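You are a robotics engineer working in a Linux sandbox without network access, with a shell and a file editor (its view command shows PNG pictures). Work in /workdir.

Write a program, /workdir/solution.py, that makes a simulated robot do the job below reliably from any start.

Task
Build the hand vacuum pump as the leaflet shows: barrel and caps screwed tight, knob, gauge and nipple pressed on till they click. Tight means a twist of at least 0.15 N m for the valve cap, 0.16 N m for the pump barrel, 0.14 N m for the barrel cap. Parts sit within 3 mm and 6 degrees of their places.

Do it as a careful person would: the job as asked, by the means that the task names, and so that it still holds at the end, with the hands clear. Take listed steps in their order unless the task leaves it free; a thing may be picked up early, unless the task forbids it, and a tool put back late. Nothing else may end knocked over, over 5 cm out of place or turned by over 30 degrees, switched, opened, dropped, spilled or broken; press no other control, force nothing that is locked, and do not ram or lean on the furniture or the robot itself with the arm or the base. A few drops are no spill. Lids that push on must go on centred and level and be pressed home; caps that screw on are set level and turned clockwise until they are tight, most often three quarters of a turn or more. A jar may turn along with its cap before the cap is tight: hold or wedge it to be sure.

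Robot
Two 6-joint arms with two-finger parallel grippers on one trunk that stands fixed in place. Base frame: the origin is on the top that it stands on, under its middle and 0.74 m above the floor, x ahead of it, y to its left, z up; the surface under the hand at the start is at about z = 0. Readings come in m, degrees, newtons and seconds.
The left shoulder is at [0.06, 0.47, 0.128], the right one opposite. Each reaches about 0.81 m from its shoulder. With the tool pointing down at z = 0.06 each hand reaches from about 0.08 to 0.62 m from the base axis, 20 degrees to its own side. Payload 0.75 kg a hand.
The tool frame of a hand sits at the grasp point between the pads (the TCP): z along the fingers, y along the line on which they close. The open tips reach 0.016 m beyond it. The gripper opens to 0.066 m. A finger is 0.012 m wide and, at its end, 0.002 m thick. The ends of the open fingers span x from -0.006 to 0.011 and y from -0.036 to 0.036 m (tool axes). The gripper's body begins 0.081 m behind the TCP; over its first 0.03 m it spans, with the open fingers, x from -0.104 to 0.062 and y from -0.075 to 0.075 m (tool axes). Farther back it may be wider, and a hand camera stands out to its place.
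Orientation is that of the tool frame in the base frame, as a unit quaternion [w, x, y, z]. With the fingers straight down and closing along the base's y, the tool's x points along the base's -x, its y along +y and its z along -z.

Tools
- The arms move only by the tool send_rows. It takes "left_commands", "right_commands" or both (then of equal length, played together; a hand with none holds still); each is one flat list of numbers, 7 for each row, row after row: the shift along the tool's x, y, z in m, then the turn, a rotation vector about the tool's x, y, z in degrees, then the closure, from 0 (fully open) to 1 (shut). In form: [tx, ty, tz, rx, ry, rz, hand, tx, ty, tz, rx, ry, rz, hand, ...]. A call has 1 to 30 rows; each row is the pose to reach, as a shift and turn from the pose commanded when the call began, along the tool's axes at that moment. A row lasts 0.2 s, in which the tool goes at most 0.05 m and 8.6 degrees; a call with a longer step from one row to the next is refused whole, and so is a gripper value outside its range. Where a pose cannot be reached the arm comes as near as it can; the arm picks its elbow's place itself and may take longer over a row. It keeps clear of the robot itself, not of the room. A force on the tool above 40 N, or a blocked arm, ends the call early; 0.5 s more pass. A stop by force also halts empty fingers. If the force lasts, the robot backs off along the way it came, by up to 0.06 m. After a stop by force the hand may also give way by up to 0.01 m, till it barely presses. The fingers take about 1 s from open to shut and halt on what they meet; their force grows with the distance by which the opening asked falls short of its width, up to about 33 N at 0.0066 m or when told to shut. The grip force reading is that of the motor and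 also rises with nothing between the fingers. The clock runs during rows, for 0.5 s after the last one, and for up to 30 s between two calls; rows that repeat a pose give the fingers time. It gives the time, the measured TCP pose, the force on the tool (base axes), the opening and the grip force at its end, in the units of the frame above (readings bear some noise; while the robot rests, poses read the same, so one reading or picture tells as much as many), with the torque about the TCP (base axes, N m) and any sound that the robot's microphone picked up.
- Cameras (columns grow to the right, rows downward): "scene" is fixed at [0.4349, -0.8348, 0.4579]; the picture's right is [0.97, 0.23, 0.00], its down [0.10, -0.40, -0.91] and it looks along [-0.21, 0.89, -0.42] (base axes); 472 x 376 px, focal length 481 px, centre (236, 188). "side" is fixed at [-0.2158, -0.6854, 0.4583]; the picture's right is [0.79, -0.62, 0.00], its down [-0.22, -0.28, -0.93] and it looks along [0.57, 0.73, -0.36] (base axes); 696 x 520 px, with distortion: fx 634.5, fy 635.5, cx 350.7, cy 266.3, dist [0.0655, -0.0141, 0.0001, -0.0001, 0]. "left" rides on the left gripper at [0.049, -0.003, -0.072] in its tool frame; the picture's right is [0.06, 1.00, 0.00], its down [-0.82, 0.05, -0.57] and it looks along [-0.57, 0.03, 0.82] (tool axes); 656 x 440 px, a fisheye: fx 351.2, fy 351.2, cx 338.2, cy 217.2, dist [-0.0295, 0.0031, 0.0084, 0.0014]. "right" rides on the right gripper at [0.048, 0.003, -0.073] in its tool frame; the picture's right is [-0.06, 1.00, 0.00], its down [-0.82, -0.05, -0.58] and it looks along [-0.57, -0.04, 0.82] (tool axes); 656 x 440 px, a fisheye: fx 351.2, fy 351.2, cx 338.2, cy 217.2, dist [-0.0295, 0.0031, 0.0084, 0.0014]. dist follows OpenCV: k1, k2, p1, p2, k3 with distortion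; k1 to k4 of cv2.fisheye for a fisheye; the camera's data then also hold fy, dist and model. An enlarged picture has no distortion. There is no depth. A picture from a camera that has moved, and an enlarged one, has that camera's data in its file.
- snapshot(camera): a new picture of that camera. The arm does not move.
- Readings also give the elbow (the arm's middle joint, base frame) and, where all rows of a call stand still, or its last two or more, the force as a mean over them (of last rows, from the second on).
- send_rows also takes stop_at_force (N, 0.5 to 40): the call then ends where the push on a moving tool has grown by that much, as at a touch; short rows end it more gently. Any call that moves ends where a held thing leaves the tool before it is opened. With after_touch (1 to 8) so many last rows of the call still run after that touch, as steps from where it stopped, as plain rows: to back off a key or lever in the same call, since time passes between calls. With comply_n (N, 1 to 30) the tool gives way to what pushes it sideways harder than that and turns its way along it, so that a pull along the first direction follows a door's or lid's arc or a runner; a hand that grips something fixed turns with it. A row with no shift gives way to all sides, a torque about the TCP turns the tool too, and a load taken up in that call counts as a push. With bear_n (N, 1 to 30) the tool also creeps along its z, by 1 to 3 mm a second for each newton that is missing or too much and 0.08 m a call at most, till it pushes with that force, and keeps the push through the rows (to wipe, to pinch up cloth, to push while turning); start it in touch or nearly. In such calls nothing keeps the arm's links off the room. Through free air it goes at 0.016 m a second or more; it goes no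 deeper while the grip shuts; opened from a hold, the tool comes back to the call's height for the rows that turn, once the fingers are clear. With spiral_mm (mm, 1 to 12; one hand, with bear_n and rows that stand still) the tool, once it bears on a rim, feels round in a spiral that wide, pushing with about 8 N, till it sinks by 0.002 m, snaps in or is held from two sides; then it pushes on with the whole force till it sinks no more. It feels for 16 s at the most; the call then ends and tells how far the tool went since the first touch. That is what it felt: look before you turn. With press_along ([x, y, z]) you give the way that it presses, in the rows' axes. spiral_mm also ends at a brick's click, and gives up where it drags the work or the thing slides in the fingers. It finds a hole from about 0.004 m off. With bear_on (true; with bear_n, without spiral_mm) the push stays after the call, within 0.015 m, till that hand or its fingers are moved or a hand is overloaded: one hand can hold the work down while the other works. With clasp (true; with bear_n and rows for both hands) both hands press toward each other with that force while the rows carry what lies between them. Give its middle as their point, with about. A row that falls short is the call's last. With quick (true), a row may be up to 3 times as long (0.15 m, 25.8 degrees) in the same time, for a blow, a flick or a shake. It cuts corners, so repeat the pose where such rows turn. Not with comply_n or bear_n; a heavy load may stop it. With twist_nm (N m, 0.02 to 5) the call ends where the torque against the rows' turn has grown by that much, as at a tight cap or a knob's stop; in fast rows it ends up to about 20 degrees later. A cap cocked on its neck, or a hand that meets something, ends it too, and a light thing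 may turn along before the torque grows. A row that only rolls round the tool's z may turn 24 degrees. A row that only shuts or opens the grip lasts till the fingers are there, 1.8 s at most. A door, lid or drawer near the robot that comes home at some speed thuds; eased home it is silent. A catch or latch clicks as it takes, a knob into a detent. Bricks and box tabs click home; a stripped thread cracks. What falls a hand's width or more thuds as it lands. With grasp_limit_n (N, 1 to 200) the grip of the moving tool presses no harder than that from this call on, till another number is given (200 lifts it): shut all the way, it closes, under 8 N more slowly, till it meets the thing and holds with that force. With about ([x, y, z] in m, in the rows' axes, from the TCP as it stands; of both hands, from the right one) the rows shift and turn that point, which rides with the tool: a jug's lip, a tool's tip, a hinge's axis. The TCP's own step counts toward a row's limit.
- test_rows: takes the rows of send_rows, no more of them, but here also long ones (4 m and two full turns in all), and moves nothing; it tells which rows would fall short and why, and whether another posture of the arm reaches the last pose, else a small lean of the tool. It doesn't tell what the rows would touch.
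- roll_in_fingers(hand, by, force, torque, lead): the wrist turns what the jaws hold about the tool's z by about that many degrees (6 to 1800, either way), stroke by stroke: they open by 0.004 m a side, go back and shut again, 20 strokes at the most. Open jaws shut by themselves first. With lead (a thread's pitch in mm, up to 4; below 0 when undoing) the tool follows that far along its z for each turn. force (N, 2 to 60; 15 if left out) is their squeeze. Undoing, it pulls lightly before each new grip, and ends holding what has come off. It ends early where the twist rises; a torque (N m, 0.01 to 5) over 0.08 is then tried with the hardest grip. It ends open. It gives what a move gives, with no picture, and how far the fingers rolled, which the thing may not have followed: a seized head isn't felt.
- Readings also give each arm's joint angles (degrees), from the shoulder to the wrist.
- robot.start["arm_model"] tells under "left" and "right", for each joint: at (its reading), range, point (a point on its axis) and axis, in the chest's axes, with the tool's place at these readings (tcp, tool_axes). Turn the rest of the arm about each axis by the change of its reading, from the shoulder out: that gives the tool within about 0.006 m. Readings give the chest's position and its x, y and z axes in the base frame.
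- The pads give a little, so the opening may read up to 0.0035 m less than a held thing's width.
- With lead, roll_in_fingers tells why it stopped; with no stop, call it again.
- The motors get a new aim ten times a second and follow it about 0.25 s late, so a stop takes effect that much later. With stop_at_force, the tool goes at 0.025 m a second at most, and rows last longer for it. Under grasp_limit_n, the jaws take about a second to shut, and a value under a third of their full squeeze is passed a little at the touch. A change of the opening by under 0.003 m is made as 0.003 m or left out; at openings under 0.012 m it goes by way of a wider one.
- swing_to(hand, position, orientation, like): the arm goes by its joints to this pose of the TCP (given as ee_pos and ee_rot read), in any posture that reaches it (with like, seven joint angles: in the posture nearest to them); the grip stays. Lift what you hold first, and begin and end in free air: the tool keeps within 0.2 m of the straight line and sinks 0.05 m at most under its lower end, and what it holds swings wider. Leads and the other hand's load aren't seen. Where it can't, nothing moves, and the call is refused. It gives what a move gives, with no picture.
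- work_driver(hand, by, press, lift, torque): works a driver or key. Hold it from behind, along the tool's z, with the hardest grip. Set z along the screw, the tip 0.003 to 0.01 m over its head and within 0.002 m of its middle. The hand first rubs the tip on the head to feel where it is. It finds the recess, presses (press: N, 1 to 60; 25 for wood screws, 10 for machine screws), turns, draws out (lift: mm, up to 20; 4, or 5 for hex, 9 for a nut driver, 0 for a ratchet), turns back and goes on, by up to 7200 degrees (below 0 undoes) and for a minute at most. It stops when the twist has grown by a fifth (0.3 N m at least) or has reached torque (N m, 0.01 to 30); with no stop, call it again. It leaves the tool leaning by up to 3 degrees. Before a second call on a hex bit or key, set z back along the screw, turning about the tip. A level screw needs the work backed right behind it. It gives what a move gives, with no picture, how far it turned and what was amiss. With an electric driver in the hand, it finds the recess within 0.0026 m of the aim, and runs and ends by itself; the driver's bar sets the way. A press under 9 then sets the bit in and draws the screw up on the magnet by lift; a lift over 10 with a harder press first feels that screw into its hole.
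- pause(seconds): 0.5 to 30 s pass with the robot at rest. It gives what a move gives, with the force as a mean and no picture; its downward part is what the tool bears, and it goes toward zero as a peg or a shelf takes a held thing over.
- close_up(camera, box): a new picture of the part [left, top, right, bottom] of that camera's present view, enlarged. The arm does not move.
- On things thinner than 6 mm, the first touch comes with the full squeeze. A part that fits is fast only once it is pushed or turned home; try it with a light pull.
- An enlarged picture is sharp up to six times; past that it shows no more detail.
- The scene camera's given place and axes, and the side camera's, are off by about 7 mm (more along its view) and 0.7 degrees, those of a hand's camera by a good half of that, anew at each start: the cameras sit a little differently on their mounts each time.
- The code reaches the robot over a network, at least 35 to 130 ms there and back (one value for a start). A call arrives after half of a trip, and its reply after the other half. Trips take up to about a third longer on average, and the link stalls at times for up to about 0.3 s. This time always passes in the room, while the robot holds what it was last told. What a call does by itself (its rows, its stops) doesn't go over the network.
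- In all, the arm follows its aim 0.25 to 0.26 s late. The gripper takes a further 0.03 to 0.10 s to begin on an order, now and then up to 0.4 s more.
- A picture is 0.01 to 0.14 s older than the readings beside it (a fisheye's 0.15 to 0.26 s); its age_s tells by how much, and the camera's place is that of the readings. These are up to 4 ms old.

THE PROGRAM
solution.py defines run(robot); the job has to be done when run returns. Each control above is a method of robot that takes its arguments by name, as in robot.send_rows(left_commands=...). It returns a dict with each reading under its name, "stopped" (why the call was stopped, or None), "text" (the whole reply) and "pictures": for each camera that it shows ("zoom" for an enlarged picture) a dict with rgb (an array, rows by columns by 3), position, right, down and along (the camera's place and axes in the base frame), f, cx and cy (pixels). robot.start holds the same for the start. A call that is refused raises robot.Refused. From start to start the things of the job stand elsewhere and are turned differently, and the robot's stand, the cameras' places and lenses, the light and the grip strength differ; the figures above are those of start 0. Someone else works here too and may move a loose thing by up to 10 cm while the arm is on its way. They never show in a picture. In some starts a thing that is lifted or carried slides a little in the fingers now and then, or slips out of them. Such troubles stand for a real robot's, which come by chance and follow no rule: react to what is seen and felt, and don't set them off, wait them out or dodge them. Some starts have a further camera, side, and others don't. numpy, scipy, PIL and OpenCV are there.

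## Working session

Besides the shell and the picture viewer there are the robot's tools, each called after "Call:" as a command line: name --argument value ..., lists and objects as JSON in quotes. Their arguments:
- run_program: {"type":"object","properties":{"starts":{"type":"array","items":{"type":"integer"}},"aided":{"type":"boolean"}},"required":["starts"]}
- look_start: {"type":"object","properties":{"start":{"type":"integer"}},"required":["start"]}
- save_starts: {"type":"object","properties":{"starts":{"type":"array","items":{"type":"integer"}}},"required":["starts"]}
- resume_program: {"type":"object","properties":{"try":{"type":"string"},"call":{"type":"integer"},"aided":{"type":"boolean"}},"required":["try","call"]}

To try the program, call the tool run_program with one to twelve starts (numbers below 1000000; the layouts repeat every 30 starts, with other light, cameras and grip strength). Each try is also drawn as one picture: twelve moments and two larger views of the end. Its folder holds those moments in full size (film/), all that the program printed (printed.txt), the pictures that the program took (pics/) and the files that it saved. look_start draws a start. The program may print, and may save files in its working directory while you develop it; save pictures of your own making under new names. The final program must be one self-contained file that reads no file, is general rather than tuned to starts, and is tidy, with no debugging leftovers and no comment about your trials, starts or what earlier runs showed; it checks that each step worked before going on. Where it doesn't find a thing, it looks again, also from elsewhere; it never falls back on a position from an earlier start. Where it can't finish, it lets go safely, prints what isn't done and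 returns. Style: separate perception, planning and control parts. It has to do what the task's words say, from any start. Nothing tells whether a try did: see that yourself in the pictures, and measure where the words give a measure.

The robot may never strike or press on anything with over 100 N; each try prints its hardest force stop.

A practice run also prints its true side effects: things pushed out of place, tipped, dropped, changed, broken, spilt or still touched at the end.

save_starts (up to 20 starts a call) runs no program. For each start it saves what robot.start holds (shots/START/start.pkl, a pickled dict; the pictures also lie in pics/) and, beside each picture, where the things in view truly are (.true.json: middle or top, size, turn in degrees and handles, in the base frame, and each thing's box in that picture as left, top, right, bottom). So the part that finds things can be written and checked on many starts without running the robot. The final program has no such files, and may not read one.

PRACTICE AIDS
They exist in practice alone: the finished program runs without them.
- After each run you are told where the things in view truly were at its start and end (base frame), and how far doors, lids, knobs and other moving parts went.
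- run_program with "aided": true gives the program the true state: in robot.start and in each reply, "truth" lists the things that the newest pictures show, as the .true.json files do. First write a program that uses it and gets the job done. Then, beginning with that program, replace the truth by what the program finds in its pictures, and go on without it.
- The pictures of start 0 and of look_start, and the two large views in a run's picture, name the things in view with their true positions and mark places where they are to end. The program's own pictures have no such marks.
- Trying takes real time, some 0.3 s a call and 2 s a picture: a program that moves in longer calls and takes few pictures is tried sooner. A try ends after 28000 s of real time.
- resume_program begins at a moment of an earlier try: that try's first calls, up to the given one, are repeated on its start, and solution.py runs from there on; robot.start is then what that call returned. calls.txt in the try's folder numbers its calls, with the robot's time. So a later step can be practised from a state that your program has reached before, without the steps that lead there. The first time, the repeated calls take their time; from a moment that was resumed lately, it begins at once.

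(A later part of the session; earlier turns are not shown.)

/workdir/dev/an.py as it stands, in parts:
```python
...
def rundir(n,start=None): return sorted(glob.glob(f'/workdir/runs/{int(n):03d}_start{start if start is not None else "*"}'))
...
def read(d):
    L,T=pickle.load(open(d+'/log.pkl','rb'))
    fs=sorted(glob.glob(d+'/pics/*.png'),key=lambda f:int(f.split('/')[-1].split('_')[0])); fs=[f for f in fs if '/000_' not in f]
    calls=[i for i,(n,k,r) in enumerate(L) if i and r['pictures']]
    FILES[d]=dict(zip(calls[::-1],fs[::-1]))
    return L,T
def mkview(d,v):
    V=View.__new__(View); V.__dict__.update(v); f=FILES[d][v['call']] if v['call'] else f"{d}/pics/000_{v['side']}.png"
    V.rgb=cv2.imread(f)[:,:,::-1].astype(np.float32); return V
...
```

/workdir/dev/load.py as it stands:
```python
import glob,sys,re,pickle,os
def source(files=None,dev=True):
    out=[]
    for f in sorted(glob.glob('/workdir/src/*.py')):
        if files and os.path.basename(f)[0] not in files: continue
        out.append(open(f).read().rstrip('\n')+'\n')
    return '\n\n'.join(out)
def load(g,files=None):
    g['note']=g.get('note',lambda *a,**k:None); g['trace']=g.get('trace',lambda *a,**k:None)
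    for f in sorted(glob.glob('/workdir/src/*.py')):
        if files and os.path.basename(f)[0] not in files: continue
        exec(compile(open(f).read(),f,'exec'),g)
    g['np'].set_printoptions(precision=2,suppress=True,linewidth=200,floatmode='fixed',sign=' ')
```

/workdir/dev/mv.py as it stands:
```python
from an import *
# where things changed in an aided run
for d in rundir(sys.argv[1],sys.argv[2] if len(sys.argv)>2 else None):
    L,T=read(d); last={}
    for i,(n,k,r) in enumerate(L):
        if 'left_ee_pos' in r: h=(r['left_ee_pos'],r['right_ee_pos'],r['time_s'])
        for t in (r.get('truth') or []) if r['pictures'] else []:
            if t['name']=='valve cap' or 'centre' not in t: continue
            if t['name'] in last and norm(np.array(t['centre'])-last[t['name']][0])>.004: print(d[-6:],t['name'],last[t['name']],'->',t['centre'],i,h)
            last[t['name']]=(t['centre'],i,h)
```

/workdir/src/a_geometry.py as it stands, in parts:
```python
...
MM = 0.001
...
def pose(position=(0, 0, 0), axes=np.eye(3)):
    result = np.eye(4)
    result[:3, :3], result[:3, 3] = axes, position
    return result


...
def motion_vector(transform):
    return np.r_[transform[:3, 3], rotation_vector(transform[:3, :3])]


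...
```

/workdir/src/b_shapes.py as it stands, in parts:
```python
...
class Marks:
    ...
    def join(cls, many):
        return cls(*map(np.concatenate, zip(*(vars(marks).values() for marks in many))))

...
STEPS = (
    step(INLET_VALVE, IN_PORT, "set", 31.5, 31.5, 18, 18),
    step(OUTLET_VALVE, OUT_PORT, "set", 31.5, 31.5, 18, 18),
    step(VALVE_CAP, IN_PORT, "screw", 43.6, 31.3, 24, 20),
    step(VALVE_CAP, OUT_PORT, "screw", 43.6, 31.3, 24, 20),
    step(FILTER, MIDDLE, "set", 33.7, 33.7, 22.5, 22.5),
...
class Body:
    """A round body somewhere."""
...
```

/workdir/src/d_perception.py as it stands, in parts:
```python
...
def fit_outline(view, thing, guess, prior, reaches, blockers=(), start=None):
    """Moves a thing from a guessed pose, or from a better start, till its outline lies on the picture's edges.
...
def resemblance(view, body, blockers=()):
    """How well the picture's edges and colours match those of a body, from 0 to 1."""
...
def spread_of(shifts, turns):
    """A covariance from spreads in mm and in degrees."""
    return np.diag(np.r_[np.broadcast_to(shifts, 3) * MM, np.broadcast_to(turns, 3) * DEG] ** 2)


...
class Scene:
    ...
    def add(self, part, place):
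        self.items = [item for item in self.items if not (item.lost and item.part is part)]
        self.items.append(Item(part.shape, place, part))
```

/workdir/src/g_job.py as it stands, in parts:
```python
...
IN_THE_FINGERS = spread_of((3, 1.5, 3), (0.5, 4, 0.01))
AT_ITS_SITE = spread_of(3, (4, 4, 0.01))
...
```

View /workdir/dev/img/a.png

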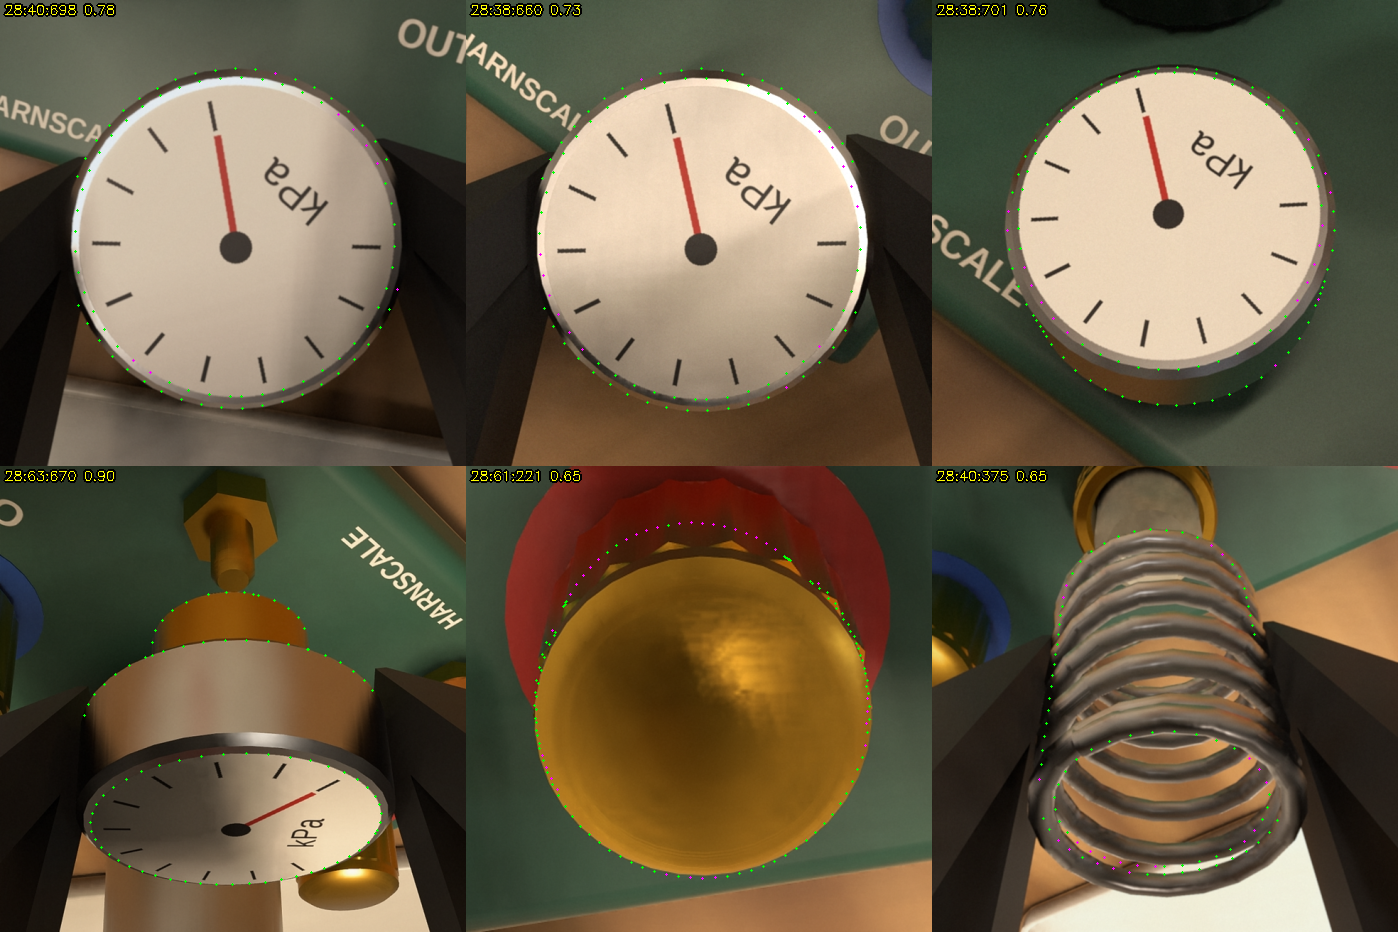

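```bash
cd /workdir; cat > dev/ih.py <<'EOF'
import re,sys,glob,numpy as np,collections
np.set_printoptions(precision=1,suppress=True,linewidth=200,floatmode='fixed',sign=' ')
D=collections.defaultdict(list)
for n in sys.argv[1:]:
  for f in sorted(glob.glob(f'/workdir/runs/{int(n):03d}_*/notes.txt')):
    first=False
    for l in open(f):
        if 'gripped' in l: first=True
        m=re.match(r'\[(\d+)\] in hand (.*) match (\S+) \[([^\]]*)\] \[([^\]]*)\]',l)
        if m:
            v=np.array((m[3]+' '+m[4]+' '+m[5]).split(),float)
            if first: D[m[2]].append(v)
            if v[0]<.6 or abs(v[1:4]).max()>3.2 or abs(v[4:]).max()>3.5: print(f.split('/')[-2],m[1],m[2],v)
            first=False
for k,v in D.items(): v=np.array(v); print('%-14s'%k,len(v),'min match %.2f'%v[:,0].min(),'mean',v[:,1:].mean(0),'sd',v[:,1:].std(0))
EOF
python3 dev/ih.py 28; grep -h "confirm\|candidate" runs/028_start40/notes.txt | sed -n '12,24p' | sed -E 's/ +/ /g; s/\[ /[/g' | cut -c1-120; cd dev; python3 mv.py 28 2>&1 | grep -v "^$" | awk '{print}' | grep -vE "0\.0(31|3[2-9]|42|5[0-9]|6[0-9])\]|0\.1[0-9]+\] [0-9]" | cut -c1-150 | head -20
```

```text
028_start38 660 vacuum gauge [  0.9   4.3   0.2   2.0   0.1 -10.0]
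028_start40 698 vacuum gauge [  0.9   4.3   0.3   1.4   0.3 -11.4]
028_start40 728 vacuum gauge [ 0.9  1.6  0.2 -1.9  0.2 -7.9]
028_start61 656 vacuum gauge [  0.9   3.5   1.0   1.5   0.2 -12.0]
028_start65 257 valve cap [ 0.8  0.4  0.5  1.1  0.1 -3.6]
inlet valve    5 min match 0.84 mean [-0.4  0.2  0.8 -0.0 -0.2] sd [ 0.1  0.3  0.6  0.1  0.3]
outlet valve   5 min match 0.88 mean [-0.2  0.2  0.5 -0.1 -0.2] sd [ 0.3  0.4  0.4  0.1  0.3]
valve cap      10 min match 0.77 mean [ 0.2  0.3  0.5  0.0 -1.8] sd [ 0.4  0.4  0.3  0.1  1.1]
air filter     5 min match 0.65 mean [ 0.1  0.4  0.0  0.0 -0.2] sd [ 0.1  0.2  0.4  0.1  0.2]
piston spring  5 min match 0.64 mean [ 1.0 -0.2 -1.7 -0.0  0.5] sd [ 0.8  0.5  1.9  0.2  1.7]
pump barrel    5 min match 0.75 mean [ 0.1  0.1 -0.0  0.0 -0.6] sd [ 0.6  0.6  0.3  0.2  0.2]
piston         5 min match 0.76 mean [ 0.1  0.2  0.6  0.0 -0.1] sd [ 0.3  0.5  0.2  0.1  0.2]
barrel cap     5 min match 0.79 mean [ 0.3  0.0  0.3 -0.1  0.1] sd [ 0.3  0.5  0.1  0.1  0.2]
pump knob      5 min match 0.76 mean [ 0.2  0.1  0.2 -0.0  0.3] sd [ 0.5  0.6  0.2  0.1  0.1]
hose nipple    5 min match 0.76 mean [ 0.0  0.2  0.1 -0.0 -0.3] sd [ 0.6  0.1  0.5  0.2  0.4]
vacuum gauge   5 min match 0.78 mean [ 2.7  0.4  0.9  0.1 -6.5] sd [ 1.6  0.3  0.9  0.3  5.7]
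[78] candidate hose nipple score 0.77 match 0.85 [448.48 309.74 1.69] TRUE hose nipple [4.00 1.00 -2.00] z 4 tilt 0
[85] candidate valve cap score 0.77 match 0.87 [326.84 463.33 -1.46] TRUE valve cap [1.00 1.00 -2.00] z 0 tilt 0
[90] confirm inlet valve match 0.92 [7.08 -3.51 -0.09] [357.82 214.41 2.91]
[94] confirm inlet valve match 0.91 [0.03 0.02 -0.12] [357.85 214.43 2.79]
[124] confirm outlet valve match 0.00 [-25.52 -23.83 0.14] [421.01 189.74 3.14]
[125] candidate outlet valve score 0.81 match 0.92 [497.41 186.41 3.50] TRUE outlet valve [2.00 2.00 -0.00] z 4 tilt 0
[130] confirm outlet valve match 0.92 [-0.40 0.20 0.71] [497.25 186.72 3.71]
[134] confirm outlet valve match 0.91 [-0.03 -0.06 -0.42] [497.22 186.66 3.29]
[164] confirm valve cap match 0.87 [-2.02 -0.28 0.61] [357.77 310.11 3.61]
[168] confirm valve cap match 0.86 [0.11 0.02 -0.02] [357.87 310.13 3.60]
[238] confirm valve cap match 0.91 [-0.37 0.28 -3.95] [325.53 463.30 -0.95]
[242] confirm valve cap match 0.90 [-0.04 -0.30 0.32] [325.49 463.00 -0.63]
[325] confirm air filter match 0.72 [5.12 -3.15 1.41] [268.86 214.77 4.41]
tart38 inlet valve ([0.308, 0.192, 0.017], 92, ([0.3056, 0.1838, 0.0535], [0.2768, -0.4495, 0.2581], 128.4)) -> [0.358, 0.013, 0.085] 100 ([0.3549, 0.
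tart38 outlet valve ([0.396, 0.192, 0.017], 126, ([0.3936, 0.1866, 0.0543], [0.2769, -0.4495, 0.258], 164.6)) -> [0.231, -0.036, 0.084] 134 ([0.2263, 
tart38 air filter ([0.22, 0.192, 0.017], 310, ([0.2172, 0.1821, 0.0554], [0.2792, -0.4517, 0.2549], 464.4)) -> [0.293, -0.008, 0.085] 318 ([0.2881, -0
tart38 piston spring ([0.295, -0.012, 0.113], 358, ([0.2864, 0.4503, 0.2585], [0.2951, -0.0129, 0.1162], 518.9)) -> [0.296, -0.012, 0.085] 361 ([0.286
tart38 pump knob ([0.308, -0.232, 0.021], 577, ([0.2865, 0.4503, 0.2586], [0.3032, -0.2391, 0.0618], 840.6)) -> [0.294, -0.016, 0.204] 586 ([0.2865, 0
tart38 hose nipple ([0.396, 0.288, 0.021], 613, ([0.4034, 0.2632, 0.0627], [0.2769, -0.4512, 0.2549], 881.1)) -> [0.32, 0.069, 0.085] 622 ([0.3204, 0.
tart38 vacuum gauge ([0.22, -0.328, 0.019], 650, ([0.2836, 0.4477, 0.2602], [0.2323, -0.3189, 0.0568], 926.4)) -> [0.225, 0.034, 0.085] 659 ([0.2837, 
tart40 inlet valve ([0.355, 0.213, 0.017], 94, ([0.358, 0.2129, 0.0515], [0.2768, -0.4574, 0.2603], 139.7)) -> [0.281, 0.027, 0.085] 102 ([0.2809, 0.0
tart40 outlet valve ([0.443, 0.213, 0.017], 119, ([0.2805, 0.0264, 0.0792], [0.2768, -0.4573, 0.2603], 164.5)) -> [0.495, 0.184, 0.017] 123 ([0.4374, 
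tart40 outlet valve ([0.495, 0.184, 0.017], 134, ([0.4892, 0.1824, 0.0564], [0.2768, -0.4573, 0.2603], 179.7)) -> [0.42, 0.017, 0.084] 142 ([0.4195, 0
tart40 air filter ([0.267, 0.214, 0.017], 329, ([0.2686, 0.2155, 0.0566], [0.2768, -0.4573, 0.2603], 498.0)) -> [0.348, 0.016, 0.085] 337 ([0.3489, 0.
tart40 piston spring ([0.341, 0.006, 0.111], 375, ([0.2762, 0.4528, 0.2587], [0.343, 0.0073, 0.1166], 550.9)) -> [0.346, 0.012, 0.085] 378 ([0.2764, 0
tart40 pump knob ([0.358, -0.182, 0.021], 612, ([0.2768, 0.4542, 0.2608], [0.3525, -0.1863, 0.0618], 920.5)) -> [0.341, 0.003, 0.205] 621 ([0.2767, 0.
tart40 hose nipple ([0.444, 0.309, 0.021], 652, ([0.4344, 0.3111, 0.0607], [0.2802, -0.4537, 0.2603], 968.7)) -> [0.295, -0.035, 0.089] 661 ([0.295, -
tart40 vacuum gauge ([0.27, -0.278, 0.019], 688, ([0.2786, 0.4553, 0.2558], [0.2859, -0.2663, 0.0582], 1013.4)) -> [0.38, -0.064, 0.084] 697 ([0.2791,
tart61 inlet valve ([0.358, 0.142, 0.017], 88, ([0.3569, 0.1463, 0.0515], [0.2795, -0.4529, 0.258], 129.5)) -> [0.286, -0.054, 0.085] 96 ([0.2878, -0.
tart61 inlet valve ([0.286, -0.054, 0.085], 97, ([0.2878, -0.0524, 0.1022], [0.2795, -0.4529, 0.258], 139.5)) -> [0.291, -0.055, 0.048] 100 ([0.292, -
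tart61 outlet valve ([0.446, 0.142, 0.017], 122, ([0.4407, 0.1542, 0.0524], [0.2795, -0.4529, 0.2579], 163.4)) -> [0.41, -0.094, 0.079] 130 ([0.4102, 
tart61 outlet valve ([0.41, -0.094, 0.079], 131, ([0.4102, -0.0924, 0.0969], [0.2796, -0.4529, 0.2579], 173.8)) -> [0.416, -0.108, 0.05] 134 ([0.4165,
tart61 air filter ([0.27, 0.142, 0.017], 305, ([0.2706, 0.1549, 0.0527], [0.2799, -0.4522, 0.2565], 469.6)) -> [0.346, -0.074, 0.082] 313 ([0.3466, -0
```

```bash
cd /workdir/dev; cat > h1.py <<'EOF'
from an import *
import collections
np.set_printoptions(precision=1,suppress=True,linewidth=200,floatmode='fixed',sign=' ')
parts={(round(s.part.shape.radius,5),round(s.part.shape.height,5)):s.part for s in STEPS}
R=collections.defaultdict(list)
for d in rundir(28):
    L,T=read(d); seen=set(); n=0
    for kind,i,k in T:
        if kind!='examine': continue
        part=parts[round(k['radius'],5),round(k['height'],5)]
        kindp='hand' if np.allclose(k['prior'],IN_THE_FINGERS) else 'site' if np.allclose(k['prior'],AT_ITS_SITE) else None
        if not kindp or (kindp=='hand' and part.name in seen): continue
        if kindp=='hand': seen.add(part.name)
        v=mkview(d,k['view']); out=[]
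        for prior in (spread_of((2,1,2) if kindp=='hand' else (1,1,2.5),(.2,.2,.01)),k['prior']):
            f=fit_outline(v,Body(part.shape,pose()),k['guess'],prior,(3,2,1.2,.7,.5)); out.append((resemblance(v,Body(part.shape,f.pose)),motion_vector(inv(k['guess'])@f.pose)))
        R[kindp,part.name].append('%.2f/%.2f(%.1f,%.1f)'%(out[0][0],out[1][0],norm(out[0][1][:2])/MM,out[0][1][2]/MM))
for k in sorted(R): print(k[0],k[1][-10:],' '.join(R[k][:10]))
EOF
OMP_NUM_THREADS=1 python3 h1.py
```

```text
hand air filter 0.65/0.66(0.2,-0.5) 0.75/0.75(0.7,0.2) 0.94/0.94(0.4,-0.5) 0.94/0.95(0.2,0.2) 0.96/0.97(0.6,0.2)
hand barrel cap 0.79/0.79(0.2,0.1) 0.83/0.83(1.3,0.1) 0.86/0.86(0.4,0.4) 0.86/0.86(0.4,0.2) 0.84/0.84(0.5,0.4)
hand ose nipple 0.93/0.85(0.6,-0.7) 0.78/0.78(0.4,0.6) 0.76/0.76(1.0,0.3) 0.76/0.77(0.4,0.3) 0.89/0.89(0.6,0.1)
hand tlet valve 0.00/0.00(0.6,1.0) 0.00/0.00(0.8,1.1) 0.05/0.05(0.3,0.3) 0.00/0.00(0.2,0.9) 0.08/0.08(0.7,-0.2)
hand piston 0.78/0.78(0.6,0.2) 0.76/0.76(1.0,0.5) 0.79/0.79(0.1,0.7) 0.81/0.81(0.3,0.3) 0.81/0.81(0.7,0.5)
hand ton spring 0.67/0.68(1.1,-1.5) 0.69/0.69(0.7,-0.3) 0.76/0.76(0.4,1.5) 0.70/0.71(0.9,-2.4) 0.74/0.77(1.2,0.2)
hand ump barrel 0.86/0.86(0.4,-0.4) 0.75/0.75(0.8,-0.3) 0.86/0.86(0.2,0.2) 0.78/0.80(1.1,-0.3) 0.78/0.78(0.9,0.4)
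hand pump knob 0.88/0.88(0.3,0.6) 0.76/0.76(0.6,0.1) 0.90/0.90(0.5,0.1) 0.93/0.93(1.2,-0.0) 0.87/0.86(1.2,0.2)
hand cuum gauge 0.87/0.92(0.1,1.7) 0.91/0.94(0.5,1.4) 0.90/0.94(1.6,0.5) 0.80/0.78(0.7,-0.3) 0.86/0.86(1.0,0.0)
hand valve cap 0.79/0.77(0.3,-0.0) 0.79/0.79(0.3,-0.1) 0.89/0.89(0.7,0.2) 0.77/0.76(0.1,0.1) 0.80/0.80(1.4,0.1)
site air filter 0.76/0.95(0.4,-0.5) 0.80/0.96(0.7,-1.4) 0.81/0.81(0.8,-0.2) 0.95/0.93(0.3,1.1) 0.98/0.98(0.7,3.0)
site barrel cap 0.75/0.78(0.4,-0.3) 0.79/0.79(0.8,-0.4) 0.80/0.80(0.8,-0.1) 0.83/0.83(0.7,-0.2) 0.81/0.81(0.5,-0.9) 0.84/0.84(0.7,-0.5) 0.80/0.80(0.9,-0.1) 0.81/0.81(0.1,-0.1) 0.81/0.82(0.8,-0.4) 0.79/0.79(0.8,-1.0)
site ose nipple 0.98/0.98(0.5,-0.7) 0.87/0.86(2.2,-0.9) 0.83/0.83(2.2,-0.9) 0.95/0.94(0.7,-0.5) 0.96/0.98(0.9,-0.4)
site tlet valve 0.00/0.00(0.4,-0.3) 0.90/0.83(0.8,-0.1) 0.00/0.00(0.5,0.1) 0.77/0.75(0.8,0.2) 0.00/0.05(0.1,0.4) 0.71/0.71(1.0,0.4) 0.00/0.00(0.3,-0.2) 0.83/0.85(0.4,-0.0) 0.00/0.03(0.6,-0.6) 0.90/0.85(0.8,-0.3)
site piston 0.68/0.68(1.1,0.3) 0.51/0.52(0.3,-0.7) 0.73/0.67(1.1,0.8) 0.55/0.55(1.4,-1.1) 0.48/0.50(1.6,-0.9)
site ton spring 0.88/0.88(1.7,-0.3) 0.81/0.86(1.5,-1.3) 0.90/0.90(1.7,-1.9) 0.81/0.85(1.4,-1.9) 0.79/0.85(0.8,-3.0)
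site ump barrel 0.87/0.87(0.4,-0.9) 0.88/0.88(0.8,-0.8) 0.76/0.79(1.0,-2.0) 0.87/0.87(0.7,-0.7) 0.89/0.90(0.9,-1.3) 0.89/0.89(1.1,-1.3) 0.81/0.82(1.2,-1.4) 0.88/0.88(0.5,-0.9) 0.82/0.84(1.3,-1.5) 0.86/0.86(1.4,-1.4)
site pump knob 0.93/0.93(0.3,0.3) 0.93/0.93(0.3,-0.0) 0.97/0.97(0.8,-0.3) 0.96/0.96(0.6,-0.7) 0.94/0.94(0.9,-0.0)
site cuum gauge 0.95/0.95(0.8,-1.2) 0.94/0.96(0.9,-1.4) 0.95/0.97(1.1,-1.2) 0.93/0.93(0.6,-1.1) 0.77/0.77(1.0,-0.6)
site valve cap 0.85/0.85(0.4,0.0) 0.90/0.90(0.9,-1.2) 0.92/0.92(0.8,-0.4) 0.91/0.90(0.6,-0.4) 0.89/0.89(0.4,-0.2) 0.83/0.83(0.6,-1.0) 0.92/0.92(0.6,-0.3) 0.84/0.83(0.6,-0.4) 0.90/0.89(0.6,-0.3) 0.87/0.87(0.8,-0.7)
```

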